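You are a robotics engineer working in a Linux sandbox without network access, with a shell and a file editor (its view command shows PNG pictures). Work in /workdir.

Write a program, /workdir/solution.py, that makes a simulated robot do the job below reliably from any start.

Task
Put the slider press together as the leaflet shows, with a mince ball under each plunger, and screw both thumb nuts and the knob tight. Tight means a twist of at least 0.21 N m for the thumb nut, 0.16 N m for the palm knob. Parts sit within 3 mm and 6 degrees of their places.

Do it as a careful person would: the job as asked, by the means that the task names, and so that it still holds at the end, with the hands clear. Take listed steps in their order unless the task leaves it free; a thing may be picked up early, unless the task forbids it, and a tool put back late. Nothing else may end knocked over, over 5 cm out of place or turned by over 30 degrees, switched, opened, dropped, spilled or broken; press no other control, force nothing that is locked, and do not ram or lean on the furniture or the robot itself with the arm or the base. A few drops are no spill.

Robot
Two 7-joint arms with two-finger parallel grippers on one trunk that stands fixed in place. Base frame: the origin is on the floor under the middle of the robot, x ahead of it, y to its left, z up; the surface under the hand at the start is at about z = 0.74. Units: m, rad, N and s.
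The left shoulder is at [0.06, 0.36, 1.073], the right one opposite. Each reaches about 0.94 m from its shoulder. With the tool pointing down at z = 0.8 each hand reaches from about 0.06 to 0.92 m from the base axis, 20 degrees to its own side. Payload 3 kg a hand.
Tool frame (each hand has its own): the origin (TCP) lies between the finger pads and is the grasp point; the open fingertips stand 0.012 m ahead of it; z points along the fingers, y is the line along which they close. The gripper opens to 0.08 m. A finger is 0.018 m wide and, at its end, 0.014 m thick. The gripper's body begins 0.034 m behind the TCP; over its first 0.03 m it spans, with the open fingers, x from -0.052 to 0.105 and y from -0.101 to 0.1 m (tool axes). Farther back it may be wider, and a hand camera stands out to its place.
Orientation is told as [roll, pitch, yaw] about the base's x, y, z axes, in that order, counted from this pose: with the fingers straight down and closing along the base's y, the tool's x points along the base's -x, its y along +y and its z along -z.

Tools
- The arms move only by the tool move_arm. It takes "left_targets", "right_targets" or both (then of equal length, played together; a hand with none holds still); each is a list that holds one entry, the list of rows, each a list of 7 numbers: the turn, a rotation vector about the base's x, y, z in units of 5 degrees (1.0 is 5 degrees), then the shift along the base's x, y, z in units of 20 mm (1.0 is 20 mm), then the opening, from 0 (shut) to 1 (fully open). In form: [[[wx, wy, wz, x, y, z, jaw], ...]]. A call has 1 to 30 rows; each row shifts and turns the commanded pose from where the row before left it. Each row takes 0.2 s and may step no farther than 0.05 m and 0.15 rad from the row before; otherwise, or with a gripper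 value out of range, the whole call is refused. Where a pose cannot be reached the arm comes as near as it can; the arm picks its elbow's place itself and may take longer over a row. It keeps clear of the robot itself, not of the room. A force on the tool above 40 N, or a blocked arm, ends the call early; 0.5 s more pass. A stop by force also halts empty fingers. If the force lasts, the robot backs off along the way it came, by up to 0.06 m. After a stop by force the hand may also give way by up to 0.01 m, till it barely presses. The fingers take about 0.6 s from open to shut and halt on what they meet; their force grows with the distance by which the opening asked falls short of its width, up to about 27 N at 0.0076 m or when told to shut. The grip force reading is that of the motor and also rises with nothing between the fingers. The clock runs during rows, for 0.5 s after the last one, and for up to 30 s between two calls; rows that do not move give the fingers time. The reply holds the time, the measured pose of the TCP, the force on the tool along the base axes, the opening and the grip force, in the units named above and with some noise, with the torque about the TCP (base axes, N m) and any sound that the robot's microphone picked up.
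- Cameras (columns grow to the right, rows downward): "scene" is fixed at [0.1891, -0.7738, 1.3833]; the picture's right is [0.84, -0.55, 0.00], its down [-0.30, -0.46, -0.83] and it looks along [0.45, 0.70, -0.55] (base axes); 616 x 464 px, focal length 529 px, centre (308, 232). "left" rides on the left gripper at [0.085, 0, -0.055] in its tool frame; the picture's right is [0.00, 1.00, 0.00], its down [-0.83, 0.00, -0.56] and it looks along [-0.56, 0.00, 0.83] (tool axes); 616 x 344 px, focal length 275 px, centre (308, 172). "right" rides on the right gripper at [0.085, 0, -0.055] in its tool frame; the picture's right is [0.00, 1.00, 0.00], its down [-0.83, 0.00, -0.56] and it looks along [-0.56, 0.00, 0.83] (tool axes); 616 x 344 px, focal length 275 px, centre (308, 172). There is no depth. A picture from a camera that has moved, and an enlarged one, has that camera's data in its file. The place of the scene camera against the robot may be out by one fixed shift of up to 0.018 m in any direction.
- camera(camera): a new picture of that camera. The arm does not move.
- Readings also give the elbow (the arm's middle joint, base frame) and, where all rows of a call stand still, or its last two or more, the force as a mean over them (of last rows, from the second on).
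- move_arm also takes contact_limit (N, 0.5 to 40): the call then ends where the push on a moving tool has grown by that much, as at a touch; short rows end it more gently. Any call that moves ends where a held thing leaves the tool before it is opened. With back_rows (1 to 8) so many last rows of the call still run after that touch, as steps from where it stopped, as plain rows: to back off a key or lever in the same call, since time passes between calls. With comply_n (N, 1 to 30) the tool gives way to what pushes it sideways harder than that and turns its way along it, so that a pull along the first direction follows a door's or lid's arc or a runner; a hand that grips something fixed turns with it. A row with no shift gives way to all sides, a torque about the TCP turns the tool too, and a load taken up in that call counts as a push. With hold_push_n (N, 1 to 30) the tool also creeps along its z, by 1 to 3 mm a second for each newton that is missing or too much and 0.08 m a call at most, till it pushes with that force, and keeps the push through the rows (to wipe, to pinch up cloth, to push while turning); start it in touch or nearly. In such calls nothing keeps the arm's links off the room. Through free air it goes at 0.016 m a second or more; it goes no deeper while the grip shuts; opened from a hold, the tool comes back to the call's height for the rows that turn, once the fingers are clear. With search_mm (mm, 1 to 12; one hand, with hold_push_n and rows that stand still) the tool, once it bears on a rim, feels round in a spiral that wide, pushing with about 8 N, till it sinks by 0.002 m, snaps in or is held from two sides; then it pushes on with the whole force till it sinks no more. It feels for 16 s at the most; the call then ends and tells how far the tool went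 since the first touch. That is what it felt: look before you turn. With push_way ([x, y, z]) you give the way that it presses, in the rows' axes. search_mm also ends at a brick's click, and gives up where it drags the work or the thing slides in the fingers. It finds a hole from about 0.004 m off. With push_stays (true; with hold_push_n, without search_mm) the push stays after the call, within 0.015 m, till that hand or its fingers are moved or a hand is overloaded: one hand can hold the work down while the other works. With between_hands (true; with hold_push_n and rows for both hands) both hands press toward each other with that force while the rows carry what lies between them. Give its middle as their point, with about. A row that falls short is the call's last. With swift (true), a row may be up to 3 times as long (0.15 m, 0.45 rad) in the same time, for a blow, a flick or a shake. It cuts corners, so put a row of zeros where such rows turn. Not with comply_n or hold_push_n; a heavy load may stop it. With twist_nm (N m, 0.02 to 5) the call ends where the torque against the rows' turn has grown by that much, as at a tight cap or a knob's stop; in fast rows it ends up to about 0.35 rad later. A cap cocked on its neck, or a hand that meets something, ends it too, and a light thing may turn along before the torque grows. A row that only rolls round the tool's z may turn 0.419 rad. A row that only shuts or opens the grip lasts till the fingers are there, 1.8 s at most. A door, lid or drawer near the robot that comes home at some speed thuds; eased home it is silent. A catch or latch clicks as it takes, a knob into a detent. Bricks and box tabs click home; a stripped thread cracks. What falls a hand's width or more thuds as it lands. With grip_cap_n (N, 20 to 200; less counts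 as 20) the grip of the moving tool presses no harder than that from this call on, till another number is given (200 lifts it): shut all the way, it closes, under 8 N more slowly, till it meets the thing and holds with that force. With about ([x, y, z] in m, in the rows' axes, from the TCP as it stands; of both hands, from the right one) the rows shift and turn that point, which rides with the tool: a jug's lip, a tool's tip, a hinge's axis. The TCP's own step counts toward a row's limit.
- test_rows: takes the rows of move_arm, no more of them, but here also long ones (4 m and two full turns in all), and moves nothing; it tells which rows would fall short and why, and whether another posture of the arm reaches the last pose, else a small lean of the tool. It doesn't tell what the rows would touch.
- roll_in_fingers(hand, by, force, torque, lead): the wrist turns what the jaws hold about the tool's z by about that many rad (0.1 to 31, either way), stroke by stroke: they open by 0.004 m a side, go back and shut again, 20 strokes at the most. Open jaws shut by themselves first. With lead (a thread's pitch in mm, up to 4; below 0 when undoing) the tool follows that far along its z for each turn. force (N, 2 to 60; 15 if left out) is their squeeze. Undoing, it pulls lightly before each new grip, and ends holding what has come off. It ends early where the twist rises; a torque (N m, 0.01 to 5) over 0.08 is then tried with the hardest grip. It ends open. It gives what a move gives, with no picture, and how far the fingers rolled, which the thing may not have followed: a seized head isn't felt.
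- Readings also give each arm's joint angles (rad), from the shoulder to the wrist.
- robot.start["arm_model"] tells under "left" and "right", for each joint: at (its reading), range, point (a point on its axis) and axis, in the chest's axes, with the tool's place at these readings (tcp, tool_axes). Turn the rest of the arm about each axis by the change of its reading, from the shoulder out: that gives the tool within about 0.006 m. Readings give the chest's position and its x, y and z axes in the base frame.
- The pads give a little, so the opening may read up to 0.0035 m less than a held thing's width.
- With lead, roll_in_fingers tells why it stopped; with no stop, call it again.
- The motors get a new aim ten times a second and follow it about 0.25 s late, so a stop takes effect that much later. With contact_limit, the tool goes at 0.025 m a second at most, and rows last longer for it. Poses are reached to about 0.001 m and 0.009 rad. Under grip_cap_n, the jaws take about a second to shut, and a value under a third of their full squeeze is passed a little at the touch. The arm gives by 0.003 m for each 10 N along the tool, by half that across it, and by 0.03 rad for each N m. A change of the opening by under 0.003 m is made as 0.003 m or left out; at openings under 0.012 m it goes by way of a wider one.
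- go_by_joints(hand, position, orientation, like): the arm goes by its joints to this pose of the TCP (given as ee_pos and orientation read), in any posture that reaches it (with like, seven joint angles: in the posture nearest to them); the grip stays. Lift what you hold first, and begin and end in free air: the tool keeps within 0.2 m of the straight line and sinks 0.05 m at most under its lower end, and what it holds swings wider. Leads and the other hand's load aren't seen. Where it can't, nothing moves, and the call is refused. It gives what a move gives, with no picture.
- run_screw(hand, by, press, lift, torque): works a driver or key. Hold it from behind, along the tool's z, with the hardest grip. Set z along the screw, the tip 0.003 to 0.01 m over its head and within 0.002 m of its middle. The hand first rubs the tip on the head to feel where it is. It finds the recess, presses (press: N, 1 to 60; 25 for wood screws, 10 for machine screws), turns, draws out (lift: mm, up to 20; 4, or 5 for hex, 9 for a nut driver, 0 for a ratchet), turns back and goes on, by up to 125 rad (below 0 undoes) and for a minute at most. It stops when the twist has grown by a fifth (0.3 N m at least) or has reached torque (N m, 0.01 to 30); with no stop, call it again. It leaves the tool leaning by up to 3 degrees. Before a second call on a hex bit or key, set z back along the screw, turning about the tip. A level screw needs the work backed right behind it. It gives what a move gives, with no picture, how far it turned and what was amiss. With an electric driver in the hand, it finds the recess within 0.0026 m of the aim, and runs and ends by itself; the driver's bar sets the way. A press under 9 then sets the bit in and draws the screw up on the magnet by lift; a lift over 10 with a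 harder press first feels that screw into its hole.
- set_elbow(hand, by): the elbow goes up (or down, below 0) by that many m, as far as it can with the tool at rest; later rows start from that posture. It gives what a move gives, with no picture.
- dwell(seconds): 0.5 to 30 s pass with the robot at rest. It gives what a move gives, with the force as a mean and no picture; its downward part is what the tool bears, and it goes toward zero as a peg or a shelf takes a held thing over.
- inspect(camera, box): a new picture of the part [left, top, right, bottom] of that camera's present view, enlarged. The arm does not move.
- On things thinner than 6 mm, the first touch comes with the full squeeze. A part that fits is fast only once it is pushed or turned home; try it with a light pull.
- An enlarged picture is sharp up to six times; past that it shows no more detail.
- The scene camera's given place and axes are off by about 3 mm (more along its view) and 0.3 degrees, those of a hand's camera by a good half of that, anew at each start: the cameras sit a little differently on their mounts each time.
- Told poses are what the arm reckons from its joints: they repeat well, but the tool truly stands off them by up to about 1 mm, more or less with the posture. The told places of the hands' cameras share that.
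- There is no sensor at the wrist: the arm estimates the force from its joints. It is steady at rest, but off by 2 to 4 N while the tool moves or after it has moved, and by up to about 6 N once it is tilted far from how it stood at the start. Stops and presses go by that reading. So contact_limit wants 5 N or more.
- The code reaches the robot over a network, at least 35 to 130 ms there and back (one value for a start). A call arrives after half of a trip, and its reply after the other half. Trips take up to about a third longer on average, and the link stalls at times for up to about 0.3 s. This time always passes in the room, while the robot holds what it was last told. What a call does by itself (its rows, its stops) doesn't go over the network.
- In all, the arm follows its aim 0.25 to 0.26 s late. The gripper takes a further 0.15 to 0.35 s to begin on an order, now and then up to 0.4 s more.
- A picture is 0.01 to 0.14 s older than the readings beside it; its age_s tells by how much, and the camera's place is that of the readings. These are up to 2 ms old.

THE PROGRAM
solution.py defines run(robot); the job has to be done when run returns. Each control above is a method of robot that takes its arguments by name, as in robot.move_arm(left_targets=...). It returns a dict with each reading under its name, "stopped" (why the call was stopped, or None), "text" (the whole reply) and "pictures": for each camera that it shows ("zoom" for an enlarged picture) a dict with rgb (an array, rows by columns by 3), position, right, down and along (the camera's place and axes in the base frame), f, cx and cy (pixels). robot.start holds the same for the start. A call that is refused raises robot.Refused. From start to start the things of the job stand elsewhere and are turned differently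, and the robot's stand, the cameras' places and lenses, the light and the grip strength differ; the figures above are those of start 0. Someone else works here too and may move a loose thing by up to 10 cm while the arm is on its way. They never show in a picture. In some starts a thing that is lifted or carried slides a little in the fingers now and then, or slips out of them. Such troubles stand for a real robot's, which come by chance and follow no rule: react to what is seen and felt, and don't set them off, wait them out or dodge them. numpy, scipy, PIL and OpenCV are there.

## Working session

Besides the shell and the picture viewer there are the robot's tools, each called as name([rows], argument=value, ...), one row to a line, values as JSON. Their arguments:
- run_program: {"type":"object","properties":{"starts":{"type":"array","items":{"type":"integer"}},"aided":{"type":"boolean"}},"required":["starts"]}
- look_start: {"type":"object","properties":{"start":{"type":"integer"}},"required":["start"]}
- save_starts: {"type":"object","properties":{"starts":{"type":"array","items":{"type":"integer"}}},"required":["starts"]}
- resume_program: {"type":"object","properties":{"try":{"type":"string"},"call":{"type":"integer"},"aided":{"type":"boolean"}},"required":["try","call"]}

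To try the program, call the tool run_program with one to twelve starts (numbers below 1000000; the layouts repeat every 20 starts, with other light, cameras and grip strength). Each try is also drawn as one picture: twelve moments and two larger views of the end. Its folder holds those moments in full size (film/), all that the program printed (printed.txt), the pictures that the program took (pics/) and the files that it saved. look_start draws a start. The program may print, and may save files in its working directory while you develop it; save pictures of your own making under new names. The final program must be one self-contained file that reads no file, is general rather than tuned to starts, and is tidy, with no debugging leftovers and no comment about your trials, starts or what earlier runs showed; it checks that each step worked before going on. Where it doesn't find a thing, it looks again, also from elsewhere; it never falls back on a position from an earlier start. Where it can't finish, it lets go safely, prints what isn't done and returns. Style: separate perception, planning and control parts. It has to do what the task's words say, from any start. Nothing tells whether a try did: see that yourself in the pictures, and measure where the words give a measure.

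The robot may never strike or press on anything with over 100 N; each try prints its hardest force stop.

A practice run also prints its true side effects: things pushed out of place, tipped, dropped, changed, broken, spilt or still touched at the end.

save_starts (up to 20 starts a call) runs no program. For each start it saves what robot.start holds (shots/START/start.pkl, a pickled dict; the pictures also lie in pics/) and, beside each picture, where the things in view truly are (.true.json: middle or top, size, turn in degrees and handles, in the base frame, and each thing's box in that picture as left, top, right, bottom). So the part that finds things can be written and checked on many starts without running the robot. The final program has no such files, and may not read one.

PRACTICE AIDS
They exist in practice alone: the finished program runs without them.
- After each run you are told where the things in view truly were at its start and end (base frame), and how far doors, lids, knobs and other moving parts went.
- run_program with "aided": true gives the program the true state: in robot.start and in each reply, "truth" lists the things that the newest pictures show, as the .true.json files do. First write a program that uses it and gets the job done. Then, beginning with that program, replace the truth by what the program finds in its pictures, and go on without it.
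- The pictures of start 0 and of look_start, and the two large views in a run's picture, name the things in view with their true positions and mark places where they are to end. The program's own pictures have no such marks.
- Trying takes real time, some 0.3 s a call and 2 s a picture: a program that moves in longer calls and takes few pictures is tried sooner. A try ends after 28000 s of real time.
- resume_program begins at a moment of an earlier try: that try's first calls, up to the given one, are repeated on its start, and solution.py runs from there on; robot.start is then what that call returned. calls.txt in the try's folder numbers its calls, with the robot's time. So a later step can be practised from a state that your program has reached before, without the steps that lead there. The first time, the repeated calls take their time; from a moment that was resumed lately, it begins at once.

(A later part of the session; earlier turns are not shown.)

```bash
cd /workdir && wc -l src/*.py && cat dev/build.sh && cat src/58_measuring.py
```

```text
   106 src/10_head.py
   222 src/20_shapes.py
   128 src/30_parts.py
   239 src/40_edges.py
   133 src/50_survey.py
   158 src/55_finding.py
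   160 src/58_measuring.py
    99 src/59_strays.py
   294 src/60_planning.py
   357 src/62_choosing.py
   253 src/70_control.py
    63 src/75_looking.py
   327 src/80_handling.py
    94 src/90_job.py
  2633 total
#!/bin/bash
cd /workdir; cat src/*.py dev/trace.py "$@" > solution.py; python3 -c "import ast;ast.parse(open('solution.py').read())" && wc -l solution.py


# ======================================================================================
# Perception: what is known of the table, of the press and of a part in the fingers
# ======================================================================================

@dataclass
class Scene:
    """The base's pose, the things that stand about, and the places that are filled."""
    room: Room
    base: Pose
    props: list
    loose: list
    done: list

    def fitted(self):
        return [Thing(place.kind, place.pose(self.base)) for place in self.done]

    def things(self):
        leaflet = [Thing(LEAFLET, self.room.leaflet @ LEAFLET_LEANING)] if self.room.leaflet else []
        return [Thing(BASE, self.base)] + leaflet + self.props + self.loose + self.fitted()

    def neighbours(self, thing):
        """What may hide the thing from a camera close by."""
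        return [other for other in self.things() if other is not thing
                and (not other.kind.round or np.linalg.norm(other.middle - thing.middle) < 0.17)]

    def missing(self, kind):
        return PARTS[kind] - sum(entry.kind is kind for entry in self.loose + self.done)

    def is_on_press(self, thing):
        return bool(np.all(np.abs(self.base.local(thing.cloud())[:, :2]) < [0.158, 0.048], 1).any())

    def without(self, thing):
        return replace(self, loose=[other for other in self.loose if other is not thing])


def press_with(places):
    """The base and the parts on it as one thing, but for the springs, whose spin is not known."""
    members = [(shape, offset + [place.x, 0, place.foot]) for place in places if place.kind is not SPRING
               for shape, offset in place.kind.body.members]
    return replace(BASE, body=Body(BASE.body.members + members))


def motion_between(kind, before, after):
    """The motion that takes a part from one pose to another, without a round part's spin."""
    R = shortest_turn(before.axis, after.axis) if kind.round else after.R @ before.R.T
    return Pose(after.p - R @ before.p, R)


@dataclass
class Load:
    """A part in the fingers: its pose in the tool's frame, and how the camera saw it there.

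    A part that is only pinched may have turned in the fingers. It is left the way up it was taken;
    up is that direction in its own frame.
    """
    kind: Kind
    grip: Pose
    gap: float
    seen: Fit = None
    up: np.ndarray = None

    @property
    def only_pinched(self):
        return self.up is not None

    def carried(self, tool):
        return Thing(self.kind, tool @ self.grip)

    def tool_for(self, pose):
        return pose @ self.grip.inverse()

    def follow(self, view):
        """Takes over a slide that the picture shows; tells whether there was one."""
        if self.only_pinched:
            return False
        fit = fit_held(view, self.kind, self.seen.pose, may_have_slid=False)
        shift = distance(motion_between(self.kind, self.seen.pose, fit.pose) @ self.grip, self.grip, 0.02)
        if shift < (3 if self.kind is BALL else 0.7) * MM and fit.support > 0.75 * self.seen.support:
            return False
        fit = find_held(view, self.kind, self.seen.pose)
        self.grip, self.seen = motion_between(self.kind, self.seen.pose, fit.pose) @ self.grip, fit
        return True


def fit_held(view, kind, grip, may_have_slid=True):
    """The fit of a held part, with its pose in the tool's frame.

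    One picture tells the part's distance and pitch less well, so they are only fitted for a slide.
    """
    tool = view.tool
    pose = tool @ grip
    sight = unit(Thing(kind, pose).middle - view.eye)
    across = tool.R[:, 1]
    free = [([*np.cross(across, sight), 0, 0, 0], 0.05), ([*across, 0, 0, 0], 0.05),
            (turning(tool.R[:, 0], tool.p, pose), 1 * DEG)]
    if may_have_slid:
        free += [([*sight, 0, 0, 0], 3 * MM), (turning(across, tool.p, pose), 5 * DEG)]
    if kind is SPRING:
        free.append((turning(pose.axis, pose.p, pose), 0.3))
    if kind is BAR:
        free.append((turning(tool.axis, tool.p, pose), 1 * DEG))
    fit = fit_body([view], kind.body, pose, *zip(*free), reach=(5 if may_have_slid else 2.5) * MM)
    return replace(fit, pose=tool.inverse() @ fit.pose)


def find_held(view, kind, grip):
    """The same for a part that may have slid far along the fingers, or turned between them."""
    best = fit_held(view, kind, grip)
    for drop, pitch in product(np.arange(-6, 20, 6) * MM, np.array([0, -12, 12]) * DEG):
        fit = fit_held(view, kind, Pose(R=turn([0, pitch, 0])) @ grip.shifted(-drop * view.tool.R[2]))
        if fit.support > best.support + 0.03 and fit.count > 0.7 * best.count:
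            best = fit
    return best


def landmark(place, base):
    """What a part is lined up with: its shapes on the base, and the corners of what to look at."""
    if place.kind in (DISC, RING):
        body, extent = BASE.body, [[-50, -50, 16], [50, 50, 20]]
    elif place.kind in (BALL, PLUNGER):
        body, extent = RING.body.shifted([place.x, 0, BASE_TOP]), [[-30, -30, 50], [30, 30, 84]]
    elif place.kind is KNOB:
        body, extent = BAR.body.shifted([0, 0, BAR_FOOT]), [[-25, -20, 125], [25, 20, 142]]
    else:
        body, extent = alone(POST).shifted([place.x, 0, BASE_TOP]), [[-15, -15, 110], [15, 15, 155]]
    return body, base.apply(box_corners(np.array(extent) * MM) + [place.x, 0, 0])


def fit_landmark(views, body, base):
    """Where the base would stand, going by these shapes on it alone."""
    twists = np.eye(6)[[0, 1, 2, 5] if np.ptp(body.cloud[:, 0]) > 2 * POST_X else [0, 1, 2]]
    return fit_body(views, body, base.at_height(TABLE_Z), twists, [0.05, 0.05, 0.5 * MM, 2 * DEG][:len(twists)], 6 * MM)


def hole_offset(views, base, place):
    """How far the bar's hole lies from the post at the place, along the bar and across it."""
    post = Thing(replace(BASE, body=POSTS), base)
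    hole = base @ Pose([place.x, 0, BAR_FOOT])
    fit = fit_body([view.among([post]) for view in views], BAR.body.shifted([-place.x, 0, 0]), hole,
                   np.eye(6)[[0, 1, 2, 5]], [0.05, 0.05, 1 * MM, 1 * DEG], 5 * MM)
    return hole.local(fit.pose.p)[:2] * (fit.support > 0.35)


def ball_offset(views, scene, place):
    """How far the ball lies from the middle of its ring, level, in the base frame."""
    ball = Thing(BALL, place.pose(scene.base))
    around = [thing for thing in scene.fitted() if thing.kind is RING]
    fit = fit_body([view.among(around) for view in views], BALL.body, ball.pose, reach=7 * MM)
    return (fit.pose.p - ball.pose.p) * (fit.support > 0.25)


def shows_mince(view, point):
    """Whether the picture has the colour of mince round the point."""
    pixel, depth = view.project(point)
    half = int(5 * MM * view.f / depth)
    u, v = np.round(pixel).astype(int)
    patch = view.rgb[max(v - half, 0):v + half + 1, max(u - half, 0):u + half + 1].reshape(-1, 3).astype(float)
    return len(patch) > 0 and np.mean(patch[:, 0] > 1.3 * patch[:, 2] + 4) > 0.6
```

```bash
cd /workdir && cat src/62_choosing.py
```

```text
# ======================================================================================
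# Planning: where the parts go, which hand takes which, and what has to be moved first
# ======================================================================================

@dataclass(eq=False)
class Place:
    """Where a part belongs on the base. The heights are those of the part's foot.

    It ends at foot, first meets its guide at mouth, and is lowered to stop, or till the TCP is
    at floor.
    """
    kind: Kind
    x: float
    foot: float
    mouth: float
    stop: float
    floor: float

    def pose(self, base, height=None, spin=0.0):
        return base @ upright(self.x, 0, self.foot if height is None else height, spin)

    def release_height(self, grip):
        return max(self.stop, self.floor - grip.inverse().p[2])

    def has_on_its_axis(self, base, thing):
        x, y, z = self.pose(base).local(thing.pose.p)
        return (thing.kind is self.kind and (thing.pose.tilt < 5 * DEG or self.kind is BALL)
                and np.hypot(x, y) < (10 if self.kind is BALL else 3.5) * MM and self.foot + z < self.mouth + 3 * MM)

    def holds(self, base, thing):
        """Whether the thing sits in this place."""
        above = self.pose(base).local(thing.pose.p)[2]
        slack = 0.03 if self.kind is BALL else 4.5 * MM if self.kind in THREADS else 3 * MM
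        return self.has_on_its_axis(base, thing) and abs(above) < slack


def leaflet_steps():
    """The leaflet's steps in their order, each with its places."""
    seats, posts = [k * SEAT_PITCH for k in (0, -1, 1)], [-POST_X, POST_X]
    steps = [(DISC, seats, 18, 21, 17, 0), (RING, seats, 18, 30, 17, 0), (BALL, seats, 30, 84, 0, 98.5),
             (PLUNGER, seats, 70.5, 84, 71.5, 0), (SPRING, posts, 18, 155, 18, 124),
             (BAR, [0], 116, 155, 116.5, 0), (BUSH, posts, 117.5, 155, 117.5, 143),
             (NUT, posts, 138.5, 155, 147, 0), (KNOB, [0], 129.5, 141.5, 137, 0)]
    return [[Place(kind, x, *(np.array(heights) * MM)) for x in xs] for kind, xs, *heights in steps]


@dataclass
class Thread:
    """The twist to screw a part down to, and the squeeze under which the fingers slip at about that twist."""
    pitch: float
    twist: float
    squeeze: float


THREADS = {NUT: Thread(1.25 * MM, 0.42, 30), KNOB: Thread(1.25 * MM, 0.33, 20)}
TWISTED_IN = (BUSH, NUT, KNOB)  # these jam when they are pushed straight


def spins_of(kind):
    """The turns about its axis that make no difference to a part."""
    return np.arange(-180, 180, 7.5 if kind.round else 180) * DEG


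def opening_to_take(width):
    return min(width + 0.014, FULL_OPENING)


def opening_to_leave(width):
    return width + 0.008


def pads_at(point, floor, yaw, lean):
    """The tool's pose with the pads round the point, or as near as the fingertips can get above the floor."""
    lowest = floor + 0.0025 + 0.009 * (np.cos(lean) + abs(np.sin(lean)))
    return Pose([*point[:2], max(point[2], lowest)], tool_axes(yaw, lean)) @ Pose(-0.003 * UP)


def holds(thing):
    """Groups of the tool's poses on a thing, the plainest first, each with the thing's pose.

    Within a group the thing sits alike in the fingers.
    """
    kind, pose = thing.kind, thing.pose
    if thing.stands:
        for lean in np.array([0, -15, 15, -30, 30, 45]) * DEG:
            point = (kind.hold + 0.004 * abs(np.sin(lean))) * UP
            yield pose, [pose @ Pose(point, tool_axes(spin, lean)) for spin in spins_of(kind)]
        return
    floor = thing.cloud()[:, 2].min()
    for end in [pose, kind.reversed(pose)][:1 + kind.reversible]:
        towards = np.arctan2(end.axis[1], end.axis[0])
        for lean in np.array([0, 20, 35, 45, 50, 55, 60, -20, -25, -30, -35]) * DEG:
            point = thing.middle if lean == 0 and kind.reversible else end.apply(kind.waist * UP)
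            yaws = (spins_of(kind) if end.tilt > 170 * DEG
                    else [towards, towards + np.pi][int(lean < 0):2 - int(lean > 0)])
            yield end, [pads_at(point, floor, yaw, lean) for yaw in yaws]


def pinches(thing):
    """The tool's poses that pinch a thing, or the bar's stud, from any side, each with the width between the pads."""
    if thing.kind is BAR:
        thing = Thing(replace(BAR, body=alone(STUD)), thing.pose @ Pose(BAR.height * UP))
    kind, cloud = thing.kind, thing.cloud()
    points = [thing.pose.apply(share * kind.height * UP) for share in ((0.5, 0.15, 0.85) if kind is SPRING else (0.5,))]
    for point, yaw in product(points, np.arange(-180, 180, 10) * DEG):
        across = tool_axes(yaw)[:, 1]
        spread = (cloud[np.abs((cloud - point) @ np.cross(UP, across)) < 0.02] - point) @ across
        for lean in np.array([0, 20, 35, 50, 60, -20, -30]) * DEG:
            yield pads_at(point + across * (spread.max() + spread.min()) / 2, cloud[:, 2].min(), yaw, lean), np.ptp(spread)


def tools_holding(load, pose):
    """The tool's poses that hold the load in this pose, whatever its spin, the fingers level."""
    spins = spins_of(load.kind)
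    if load.kind.round and pose.tilt > 1 * DEG:
        wanted, now, turns = ((pose.R[2], load.up, [0]) if load.only_pinched
                              else (np.cross(UP, pose.axis) @ pose.R, load.grip.R[1], [0, np.pi]))
        spins = np.arctan2(wanted[1], wanted[0]) - np.arctan2(now[1], now[0]) + turns
    return [load.tool_for(pose @ upright(0, 0, 0, spin)) for spin in spins]


def release_tilts(load):
    """The tilts in which the hand can leave the load to rest, each with the tilt to let go at.

    In whole degrees. The table may stop the hand from turning the part all the way; it then tips
    over the rest of the way by itself.
    """
    kind, corners, best = load.kind, hand_corners(opening_to_leave(load.gap)), {}
    if load.only_pinched:
        tilt = round(np.arccos(np.clip(load.up[2], -1, 1)) / DEG)
        return {kind.rests[tilt] if tilt else 0: tilt}
    for tilt in range(0, 181 if kind.round and kind is not BALL else 1, 2):
        rest = kind.rests[tilt] if tilt else 0
        if abs(tilt - rest) >= abs(best.get(rest, rest + 40) - rest):
            continue
        tools = tools_holding(load, kind.laid((0, 0), tilt * DEG, 0, 0))[:2]
        if ((tilt == rest or np.ptp(kind.rests[max(tilt - 3, 0):tilt + 4]) == 0)
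                and any(lean_of(tool) < MOST_LEAN and tool.apply(corners)[:, 2].min() > 1 * MM for tool in tools)):
            best[rest] = tilt
            if tilt == 0:
                break
    return best


@dataclass
class Spot:
    """Where on the table a part is to rest, and in which tilt (in whole degrees)."""
    xy: np.ndarray
    yaw: float
    rest: int

    def holding(self, kind, tilt=None):
        return Thing(kind, kind.laid(self.xy, (self.rest if tilt is None else tilt) * DEG, self.yaw, TABLE_Z))


@dataclass
class Way:
    """How a hand takes a thing: the thing's pose, the tool's, and how good that is."""
    reach: Reach
    thing: Thing
    pose: Pose
    grasp: Pose
    width: float
    opening: float
    merit: float
    up: np.ndarray = None

    @cached_property
    def load(self):
        return Load(self.thing.kind, self.grasp.inverse() @ self.pose, self.width, up=self.up)

    @cached_property
    def releases(self):
        return release_tilts(self.load)


class Planner:
    GOOD = 0.007

    def __init__(self, scene, reaches):
        self.scene, self.reaches = scene, reaches
        self._ways, self._obstacles = {}, {}

    def supposing(self, **changes):
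        return Planner(replace(self.scene, **changes), self.reaches)

    def obstacles(self, without=None):
        if without not in self._obstacles:
            self._obstacles[without] = Obstacles(self.scene.without(without))
        return self._obstacles[without]

    def ways_to_take(self, thing):
        """Each hand's ways; for a thing that stands, from the plainest up to the first good one."""
        if thing not in self._ways:
            ways = self._ways[thing] = []
            width = thing.kind.width if thing.stands else thing.kind.girth
            for reach in self.reaches:
                for pose, tools in holds(thing):
                    for opening in (opening_to_take(width), width + 0.006):
                        grasp, merit = best_stance(reach, self.obstacles(thing), tools, opening)
                        merit = min(merit, opening - width - 0.003)
                        if merit > 0.0015:
                            ways.append(Way(reach, thing, pose, grasp, width, opening, merit))
                            break
                    if merit > self.GOOD and thing.stands:
                        break
        return self._ways[thing]

    def ways_to_pinch(self, thing):
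        """The best few ways to get hold of a thing anyhow. It stays in the fingers best where it is narrow."""
        ways = []
        for (tool, width), reach in product(pinches(thing), self.reaches):
            opening = min(width + 0.008, FULL_OPENING)
            grasp, merit = best_stance(reach, self.obstacles(thing), [tool], opening)
            if min(merit, opening - width - 0.005) > 0.0007:
                merit = min(merit, 0.005) - 0.2 * width
                ways.append(Way(reach, thing, thing.pose, grasp, width, opening, merit, thing.pose.R[2]))
        return sorted(ways, key=lambda way: -way.merit)[:6]

    def stance(self, reach, load, pose, without=None):
        """The best pose of the tool that holds the load in this pose, and its merit."""
        return best_stance(reach, self.obstacles(without), tools_holding(load, pose), opening_to_leave(load.gap))

    def direct_way(self, thing, place):
        """The best way to take the thing straight to the place, or None."""
        best = None
        for way in self.ways_to_take(thing) if thing.stands else ():
            end = place.pose(self.scene.base, place.release_height(way.load.grip))
            tool, room = self.stance(way.reach, way.load, end, thing)
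            if tool is not None and lean_of(tool) < (5 if place.kind in TWISTED_IN else 35) * DEG:
                across = sum(max(0, -way.reach.side * pose.p[1]) for pose in (way.grasp, tool))
                merit = min(way.merit, 0.010) + 2 * min(room, 0.005) - 0.01 * across - 0.012 * lean_of(tool)
                if best is None or merit > best.merit:
                    best = replace(way, merit=merit)
        return best

    def begun_fitting(self, places):
        """A nut or knob that stands on its thread already: a way to take it, and its place; or None."""
        for thing, place in product(self.scene.loose, places):
            if place.kind in THREADS and place.has_on_its_axis(self.scene.base, thing):
                for way in self.ways_to_take(thing):
                    if lean_of(way.grasp) < 8 * DEG:
                        return way, place
        return None

    def next_fitting(self, places):
        """Shares the step's loose parts out among its places. Returns a way and its place."""
        things = [thing for thing in self.scene.loose if thing.kind is places[0].kind][:len(places)]
        ways = {(thing, place): self.direct_way(thing, place) for thing in things for place in places}
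        pairs = max((list(zip(things, order)) for order in permutations(places, len(things))),
                    key=lambda pairs: sum(ways[pair].merit + 1 for pair in pairs if ways[pair]))
        for pair in sorted(pairs, key=lambda pair: places.index(pair[1])):
            if ways[pair]:
                return ways[pair], pair[1]
        return None

    def free_spots(self, thing, rest):
        """Spots on the open table for the thing in this tilt, spread from near to far."""
        grid = np.stack(np.meshgrid(np.arange(0.27, 0.8, 0.02), np.arange(-0.55, 0.5, 0.02)), -1).reshape(-1, 2)
        obstacles, used = self.obstacles(thing), [(9, 9)]
        for xy in grid[np.argsort(np.linalg.norm(grid - thing.middle[:2], axis=1))]:
            if np.linalg.norm(xy - used, axis=1).min() < 0.05 or len(obstacles.near(xy, 0.025)):
                continue
            yaws = [0] if thing.kind.round else thing.pose.yaw / DEG + np.array([0, 30, -30, 60, -60, 90])
            for spot in (Spot(xy, yaw * DEG, rest) for yaw in (range(0, 360, 20) if rest else yaws)):
                there = spot.holding(thing.kind)
                if obstacles.load_clearance(there) > 0.018 and self.scene.room.is_open(there.cloud()[:, :2], 0.03).all():
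                    used.append(xy)
                    yield spot

    def release(self, reach, load, spot, tilt, without=None):
        """The tool's pose in which to let go of the load at this tilt, to rest on the spot; or None."""
        yaws = np.arange(0, 360, 15) * DEG if tilt and not spot.rest else [spot.yaw]
        tools = [tool for yaw in yaws for tool in tools_holding(load, replace(spot, yaw=yaw).holding(load.kind, tilt).pose)]
        tool, merit = best_stance(reach, self.obstacles(without), tools, opening_to_leave(load.gap))
        return tool if merit > 0.002 else None

    def putting_down(self, reach, load, tool, wanted=None):
        """Where the hand can leave what it holds, on the wanted spot if it can: the spot and the tool's pose."""
        tilts, thing = release_tilts(load), load.carried(tool)
        first = [wanted] if wanted and wanted.rest in tilts else []
        for spot in chain(first, *(self.free_spots(thing, rest) for rest in sorted(tilts))):
            if stance := self.release(reach, load, spot, tilts[spot.rest]):
                return spot, stance
        return None

    def parking(self, thing, serves, ways=None):
        """A way to take the thing, and a spot for it that serves, as near upright as may be; or None.

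        serves is asked with the planner and the thing as they would be then.
        """
        ways = ways or sorted(self.ways_to_take(thing), key=lambda way: 0.012 * lean_of(way.grasp) - way.merit)
        releases = {release for way in ways for release in way.releases.items() if release[0] == 0 or not thing.stands}
        for rest, tilt in sorted(releases, key=lambda release: (release[0], abs(release[1] - release[0]))):
            able = [way for way in ways if way.releases.get(rest) == tilt]
            for spot in self.free_spots(thing, rest):
                way = next((way for way in able if self.release(way.reach, way.load, spot, tilt, thing)), None)
                there = spot.holding(thing.kind)
                if way and serves(self.supposing(loose=self.scene.without(thing).loose + [there]), there):
                    return way, spot
        return None

    def making_way(self, things, serves, spots=(), anyhow=True):
        """A parking move of one of the things that serves, else of what stands near it or the spots.

        Where there is none, the thing may be pinched anyhow to get it out.
        """
        for thing in things:
            if move := self.parking(thing, serves):
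                return move
        for thing in things:
            helps = serves if self.ways_to_take(thing) else Planner.ways_to_take
            for other in self.scene.without(thing).loose:
                near = np.linalg.norm(other.middle - [thing.middle, *spots], axis=1).min() < 0.2
                if near and helps(self.supposing(loose=self.scene.without(other).loose), thing):
                    if move := self.parking(other, lambda planner, _: helps(planner, thing)):
                        return move
        for thing in things if anyhow else ():
            if move := self.parking(thing, serves, self.ways_to_pinch(thing)):
                return move
        return None

    def can_raise(self, thing):
        """Whether one move can bring a thing that lies nearer to standing."""
        return any(rest < thing.pose.tilt / DEG - 45 for way in self.ways_to_take(thing) for rest in way.releases)

    def next_clearing(self):
        """Moves what has fallen on the press off it."""
        fallen = [thing for thing in self.scene.loose if self.scene.is_on_press(thing)]
        return self.making_way(fallen, lambda planner, thing: thing.stands or planner.can_raise(thing))

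    def next_detour(self, places):
        """Where no part can go straight to a place: moves the part, or what is in its way."""
        def goes_well(planner, thing):
            if not thing.stands:
                return planner.can_raise(thing)
            return any(way and way.merit > 0.005 for way in (planner.direct_way(thing, place) for place in places))

        things = [thing for thing in self.scene.loose if thing.kind is places[0].kind]
        return self.making_way(things, goes_well, [place.pose(self.scene.base).p for place in places])

    def next_rescue(self, steps):
        """Moves a part of a later step that the first of these steps would shut in."""
        def merit(steps_done, thing):
            built = self.scene.done + [place for step in steps_done for place in step]
            ways = self.supposing(loose=[thing], done=built).ways_to_take(thing)
            return max((way.merit - 0.012 * lean_of(way.grasp) for way in ways), default=-1)

        for index, step in enumerate(steps[1:], 1):
            things = [thing for thing in self.scene.loose
                      if thing.kind is step[0].kind and np.linalg.norm(thing.middle - self.scene.base.p) < 0.3
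                      and merit(steps[:1], thing) < min(0.004, merit([], thing) - 0.001)]
            if move := self.making_way(things, lambda _, thing: merit(steps[:index], thing) > self.GOOD, anyhow=False):
                return move
        return None
```

```bash
cd /workdir && cat src/80_handling.py
```

```text
# ======================================================================================
# Control: taking a part, putting it down and fitting it
# ======================================================================================

class Handler:
    """Handles parts with one hand at a time, and keeps the scene up to date with that."""

    def __init__(self, arms, scene):
        self.arms, self.scene = arms, scene

    def planner(self):
        return Planner(self.scene, [arm.reach for arm in self.arms])

    def send_to_rest(self, arm):
        if distance(arm.tool, arm.reach.rest) > 0.02:
            corners = route(arm.reach, Obstacles(self.scene), arm.tool, arm.reach.rest, arm.gap, arm.load)
            arm.swing_elbow_for(corners, where=corners[0])
            if not arm.run(corners, 0.036):
                arm.untangle()

    def travel(self, arm, goal, then=(), opening=None):
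        """Sends the other hand to rest, and this one over everything to the goal."""
        for other in self.arms:
            if other is not arm:
                self.send_to_rest(other)
        gap = max(arm.gap, opening or 0)
        arm.travel(route(arm.reach, Obstacles(self.scene), arm.tool, goal, gap, arm.load), then, opening)

    def look_from(self, arm, spots, *clouds, then=(), opening=None, margin=0.012):
        """Close pictures of the clouds from the tool's poses, lifted as far as they need be."""
        obstacles, gap = Obstacles(self.scene), opening or arm.gap

        def is_clear(tool):
            room = arm.load and obstacles.load_clearance(arm.load.carried(tool))
            return min(obstacles.hand_clearance(arm.reach, tool, gap), 1 if room is None else room) > 0.008

        spots = [spot for spot in spots if arm.reach.slack(spot) > 0] or spots[:1]
        rise = next((rise for rise in np.arange(0, 0.16, 0.01)
                     if len(spots) == 1 or all(is_clear(spot.raised(rise)) for spot in spots)), 0.16)
        self.travel(arm, spots[0].raised(rise), then, opening)
        views = []
        for spot in spots:
            if views:
                arm.move(spot.raised(rise), step=0.025)
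            views += [arm.close_up(points, margin) for points in clouds]
        return [view.behind(arm.load.carried(view.tool)) if arm.load else view for view in views]

    def study(self, guess):
        """Looks from three sides at a part whose pose is in doubt; the scene gets what is really there."""
        scene = self.scene
        scene.loose = scene.without(guess).loose + [guess]
        arm, (spots, _) = max(((arm, viewpoints(scene, arm.reach, arm.mount, guess)) for arm in self.arms),
                              key=lambda option: option[1][1])
        if spots and distance(arm.tool, spots[-1]) < distance(arm.tool, spots[0]):
            spots.reverse()
        views, size = [], np.ptp(guess.kind.body.cloud, axis=0).max() / 2 + 0.02
        try:
            for spot in spots:
                self.travel(arm, spot, opening=FULL_OPENING)
                views.append(arm.close_up(guess.middle + size * np.vstack([np.eye(3), -np.eye(3)])))
        finally:
            scene.loose = scene.without(guess).loose
        if thing := identify(views, scene, guess):
            scene.loose.append(thing)
        return thing

    def refit(self, thing, views, grasp, reach, spins=1):
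        """Measures a thing anew; returns the grasp moved along with it."""
        around = self.scene.neighbours(thing)
        lift = (0.2 if thing.kind is BALL else 1.2) * MM
        fit = fit_part([view.among(around) for view in views], thing, reach, lift, spins)
        if fit.support < (0.25 if thing.kind is BALL else 0.4):
            self.scene.loose = self.scene.without(thing).loose
            raise Mishap(f"the {thing.kind.name} is not where it was")
        motion, thing.pose = motion_between(thing.kind, thing.pose, fit.pose), fit.pose
        return motion @ grasp

    def arm_for(self, way):
        return self.arms[HANDS.index(way.reach.hand)]

    def take(self, way):
        """Closes the fingers on the thing."""
        arm, thing, kind = self.arm_for(way), way.thing, way.thing.kind
        thing.pose = way.pose
        top = max(thing.cloud()[:, 2].max(), way.grasp.p[2])
        hover = way.grasp.at_height(top + 0.05)
        spots = either_side(hover, 0.03) if kind is SPRING else [hover]
        views = self.look_from(arm, spots, thing.cloud(), then=[way.grasp], opening=way.opening, margin=0.015)
        grasp = self.refit(thing, views, way.grasp, 8 * MM, spins=12)
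        arm.move(grasp.at_height(arm.tool.p[2]), grasp.at_height(top + 0.02), step=0.02)
        if arm.feel_down(grasp.p[2]) > 3 * MM:
            arm.reach.failed.append(grasp)
            raise Mishap(f"the hand met something beside the {kind.name}")
        grasp = self.refit(thing, views + [arm.close_up(thing.cloud())], grasp, 4 * MM)
        if distance(arm.tool, grasp, 0.02) > 1.3 * MM:
            arm.line_up(grasp, drop=0, tries=1)
        self.scene.loose = self.scene.without(thing).loose
        self.grip(arm, way)

    def grip(self, arm, way):
        thing, kind, only_pinched = way.thing, way.thing.kind, way.load.only_pinched
        arm.shut_fingers(gently=kind is BALL)
        least = min(8 * MM, way.width / 2) if only_pinched else way.width - (8 if kind is BALL else 4.5) * MM
        if not least < arm.gap < way.width + 3 * MM or arm.reading("grasp_force") < 3:
            raise Mishap(f"the fingers did not close on the {kind.name}")
        if only_pinched:
            arm.load = Load(kind, arm.tool.inverse() @ thing.pose, arm.gap, up=thing.pose.R[2])
            return
        view = arm.close_up(thing.cloud())
        grip = view.tool.inverse() @ thing.pose
        if kind is BALL:
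            grip = grip.shifted([0, -grip.apply(kind.height / 2 * UP)[1], 0])
        else:
            fit = fit_held(view, kind, grip, may_have_slid=False)
            if fit.support < 0.55 and (other := find_held(view, kind, grip)).support > fit.support + 0.12:
                fit = other
            grip = fit.pose
        arm.load = Load(kind, grip, arm.gap, fit_held(view, kind, grip, may_have_slid=False))

    def lift(self, arm, by=0.02):
        """Lifts the part; one that is stuck fast is given up, lest the press come along."""
        if not arm.run([arm.tool.raised(by)], 0.005, contact_limit=12):
            kind, arm.load = arm.load.kind, None
            raise Mishap(f"the {kind.name} did not come up with the hand")

    def watch_load(self, arm):
        """Checks that the part is still in the fingers, and follows it where it has slid."""
        load = arm.load
        for _ in range(3):
            if not arm.holds_load():
                raise Mishap(f"the {load.kind.name} slipped out of the fingers")
            if not load.follow(arm.close_up(load.carried(arm.tool).cloud(), margin=0.01)):
                return

    def let_go(self, arm):
        """Opens the fingers and lifts them off the part; returns the part as it was left."""
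        load, arm.load = arm.load, None
        thing = load.carried(arm.tool)
        arm.set_fingers(opening_to_leave(load.gap))
        arm.move(arm.tool.at_height(max(thing.cloud()[:, 2].max(), arm.tool.p[2]) + 0.035), step=0.015)
        return thing

    def put_down(self, arm, wanted=None):
        """Leaves the part on the table, on the wanted spot if it can."""
        load = arm.load
        plan = self.planner().putting_down(arm.reach, load, arm.tool, wanted)
        if not plan:
            raise Mishap(f"there is no room to put the {load.kind.name} down")
        spot, stance = plan
        pose = stance @ load.grip
        self.travel(arm, stance.raised(0.025), then=[stance])
        self.watch_load(arm)
        arm.move(load.tool_for(pose.raised(0.015)), step=0.01)
        short = arm.feel_down(load.tool_for(pose).p[2] - (0 if load.kind is BALL else 1 * MM), step=0.003)
        if short > 0.02:
            arm.reach.failed.append(stance)
            raise Mishap(f"something is in the way of the {load.kind.name}")
        thing = self.let_go(arm)
        if pose.tilt < 1 * DEG and lean_of(stance) < 20 * DEG and short < 4 * MM and not load.only_pinched:
            self.scene.loose.append(thing)
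            self.refit(thing, [arm.close_up(thing.cloud(), margin=0.015)], stance, 8 * MM, spins=12)
        elif not self.study(spot.holding(load.kind)):
            raise Mishap(f"the {load.kind.name} did not stay where it was put")

    def park(self, way, spot):
        self.take(way)
        self.lift(self.arm_for(way))
        self.put_down(self.arm_for(way), spot)

    def locate(self, arm, place, tool, then=()):
        """Measures from close by what the part has to be lined up with; returns the pictures."""
        scene, wide = self.scene, place.mouth < 0.1
        body, extent = landmark(place, scene.base)
        spots = [tool.raised(0.04), tool] if wide else either_side(tool, 0.035)
        own = {BALL: RING, PLUNGER: RING, KNOB: BAR}.get(place.kind)
        around = [thing for thing in scene.fitted()
                  if thing.kind is not own or np.linalg.norm((thing.pose.p - place.pose(scene.base).p)[:2]) > 0.02]
        views = self.look_from(arm, spots, extent, then=then, margin=0.008)
        fit = fit_landmark([view.among(around) for view in views], body, scene.base)
        if fit.support < 0.25:
            raise Mishap(f"the place for the {place.kind.name} is not where it was")
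        scene.base = fit.pose
        return views

    def locate_posts(self, arm):
        """Measures the base by the tops of both posts."""
        scene = self.scene
        across = scene.base.yaw + np.pi / 2
        middle = Pose(scene.base.apply((BASE.height + 0.075) * UP), tool_axes(wrap(across, np.pi)))
        tops = [scene.base.apply(box_corners(np.array([[x - 0.02, -0.02, 0.125], [x + 0.02, 0.02, BASE.height]])))
                for x in (-POST_X, POST_X)]
        views = self.look_from(arm, either_side(middle, 0.05), *tops, margin=0.004)
        fit = fit_landmark([view.among(scene.fitted()) for view in views], POSTS, scene.base)
        if fit.support < 0.35:
            raise Mishap("the posts are not where they were")
        scene.base = fit.pose

    def centre_bar(self, arm, place):
        """Shifts the end of the bar, which lies loosely, till the post stands in the middle of its hole."""
        scene, opening = self.scene, opening_to_take(BAR.width)
        for _ in range(3):
            tools = [scene.base @ Pose([place.x, 0, BAR_FOOT + BAR.hold], tool_axes(yaw)) for yaw in (0, np.pi)]
            tools = [tool for tool in tools if arm.reach.slack(tool) > 0 and not arm.reach.has_failed_near(tool)]
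            if not tools:
                return
            tool = scene.base.inverse() @ min(tools, key=lambda tool: abs(arm.reach.twist(tool)))
            arm.want_opening(opening)
            views = self.locate(arm, place, (scene.base @ tool).raised(0.06), then=[scene.base @ tool])
            along, across = hole_offset(views, scene.base, place)
            if max(abs(along), abs(across)) < 1.2 * MM:
                return
            tool = scene.base @ tool
            arm.move(tool.at_height(arm.tool.p[2]), step=0.02)
            arm.line_up(tool.shifted(along * scene.base.R[:, 0]).raised(0.004))
            if arm.feel_down(tool.p[2]) > 3 * MM:
                raise Mishap("the hand met something beside the press bar")
            arm.shut_fingers()
            if abs(along) > 1 * MM:
                arm.line_up(tool, drop=0, tries=2)
            arm.set_fingers(opening)

    def centre_ball(self, arm, place):
        """Rolls the ball under the fingertips to the middle of its ring, lest the plunger tip over on it."""
        scene = self.scene
        under = next(other for other in scene.done if other.kind is BALL and other.x == place.x)
        tools = [scene.base @ Pose([place.x, 0, place.foot + 0.012], tool_axes(spin)) for spin in spins_of(BALL)]
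        tool, _ = best_stance(arm.reach, Obstacles(replace(scene, done=[p for p in scene.done if p is not under])), tools, 0)
        for _ in range(3 if tool else 0):
            arm.want_opening(0)
            aside = ball_offset(self.locate(arm, place, tool.raised(0.05).shifted(-0.045 * tool.R[:, 0])), scene, under)
            if np.linalg.norm(aside) < 1.8 * MM:
                return
            over = Pose(place.pose(scene.base).p + aside, tool.R).at_height(tool.p[2])
            self.travel(arm, over.raised(0.035), then=[over])
            arm.line_up(over.raised(0.016), tries=2)
            if arm.feel_down(over.p[2] - 3 * MM, step=0.003) > 8 * MM:
                raise Mishap("the fingers met something above the mince ball")
            arm.move(arm.tool.shifted(-2 * aside).raised(-0.7 * MM), step=0.003)
            arm.move(arm.tool.raised(0.035), step=0.015)

    def insert(self, arm, place):
        """Brings the part to its place and lowers it till it is home."""
        scene, load, kind = self.scene, arm.load, place.kind
        stance, _ = self.planner().stance(arm.reach, load, place.pose(scene.base, place.release_height(load.grip)))
        if stance is None:
            raise Mishap(f"there is no room to fit the {kind.name}")
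        spin = (scene.base.inverse() @ stance @ load.grip).yaw

        def tool_at(height, nudge=(0, 0)):
            return load.tool_for(place.pose(scene.base, height, spin).shifted([*nudge, 0]))

        for attempt, nudge in enumerate(np.array([(0, 0), (0, 0), (1, 0), (-1, 0), (0, 1), (0, -1)]) * 1.2 * MM):
            if kind is BAR:
                self.travel(arm, tool_at(place.mouth + 0.017), then=[stance])
            elif attempt < 2:
                self.locate(arm, place, tool_at(place.mouth + 0.022), then=[stance])
            self.watch_load(arm)
            arm.line_up(tool_at(place.mouth + 0.003, nudge))
            if kind is BAR and arm.feel_down(tool_at(place.stop + 0.018).p[2]) < 2.5 * MM:
                arm.line_up(tool_at(place.stop + 0.002), arm_length=POST_X)
            short = self.lower(arm, place)
            if short < 2.5 * MM:
                return
            self.lift(arm, tool_at(place.mouth + 0.017).p[2] - arm.tool.p[2])
            if kind is BUSH and attempt and 11 * MM < short < 15 * MM:
                break
        raise Mishap(f"the {kind.name} does not go into its place")

    def lower(self, arm, place):
        """Lowers the part into its place; returns how far it stays short of it."""
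        load = arm.load
        end = load.tool_for(place.pose(self.scene.base, place.release_height(load.grip),
                                       (self.scene.base.inverse() @ arm.tool @ load.grip).yaw)).p[2]
        short = arm.feel_down(end) if arm.tool.p[2] > end else 0
        if place.kind in TWISTED_IN and short > 2.5 * MM and arm.holds_load() and lean_of(arm.tool) < 8 * DEG:
            short = arm.twist_down(end, load.carried(arm.tool).middle)
        return short

    def screw_tight(self, arm, place):
        """Turns the nut or knob that stands on its thread till it is tight, and lets go of it."""
        kind, load, arm.load = place.kind, arm.load, None
        thread, seat, foot = THREADS[kind], place.pose(self.scene.base).p, load.carried(arm.tool).pose.p[2]
        arm.set_fingers(opening_to_take(kind.width))
        for height in foot - np.arange(24) * thread.pitch / 2:
            over = [*seat[:2], max(height, seat[2]) + kind.hold]
            may_be_tight = arm.roll(over, thread) or height < seat[2] - thread.pitch
            if may_be_tight and all(arm.nip_up(over, thread) for _ in range(2)):
                break
        else:
            raise Mishap(f"the {kind.name} did not come tight")
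        arm.move(arm.tool.at_height(foot + kind.height + 0.035), step=0.015)

    def seated(self, arm, place, spin):
        """Whether a picture shows the part in its place."""
        scene, kind = self.scene, place.kind
        thing = Thing(kind, place.pose(scene.base, spin=spin))
        view = arm.close_up(thing.cloud(), margin=0.008).among(scene.neighbours(thing))
        if kind is BALL:
            return shows_mince(view, thing.pose.apply(kind.height * UP))
        fit = fit_part([view], thing, 5 * MM, spins=12, tilt=3 * DEG)
        return fit.support > 0.35 and place.holds(scene.base, Thing(kind, fit.pose))

    def fit(self, way, place):
        arm, kind = self.arm_for(way), place.kind
        begun = kind in THREADS and place.has_on_its_axis(self.scene.base, way.thing)
        if kind is BAR:
            self.locate_posts(arm)
        elif kind is BUSH:
            self.centre_bar(arm, place)
        elif kind is PLUNGER:
            self.centre_ball(arm, place)
        self.take(way)
        if not begun:
            self.lift(arm)
            self.insert(arm, place)
        elif self.lower(arm, place) > 2.5 * MM:
            raise Mishap(f"the {kind.name} does not go onto its thread")
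        spin = (self.scene.base.inverse() @ arm.tool @ arm.load.grip).yaw
        if kind in THREADS:
            self.screw_tight(arm, place)
        else:
            self.let_go(arm)
        if not self.seated(arm, place, spin):
            raise Mishap(f"the {kind.name} does not sit in its place")
        self.scene.done.append(place)
```

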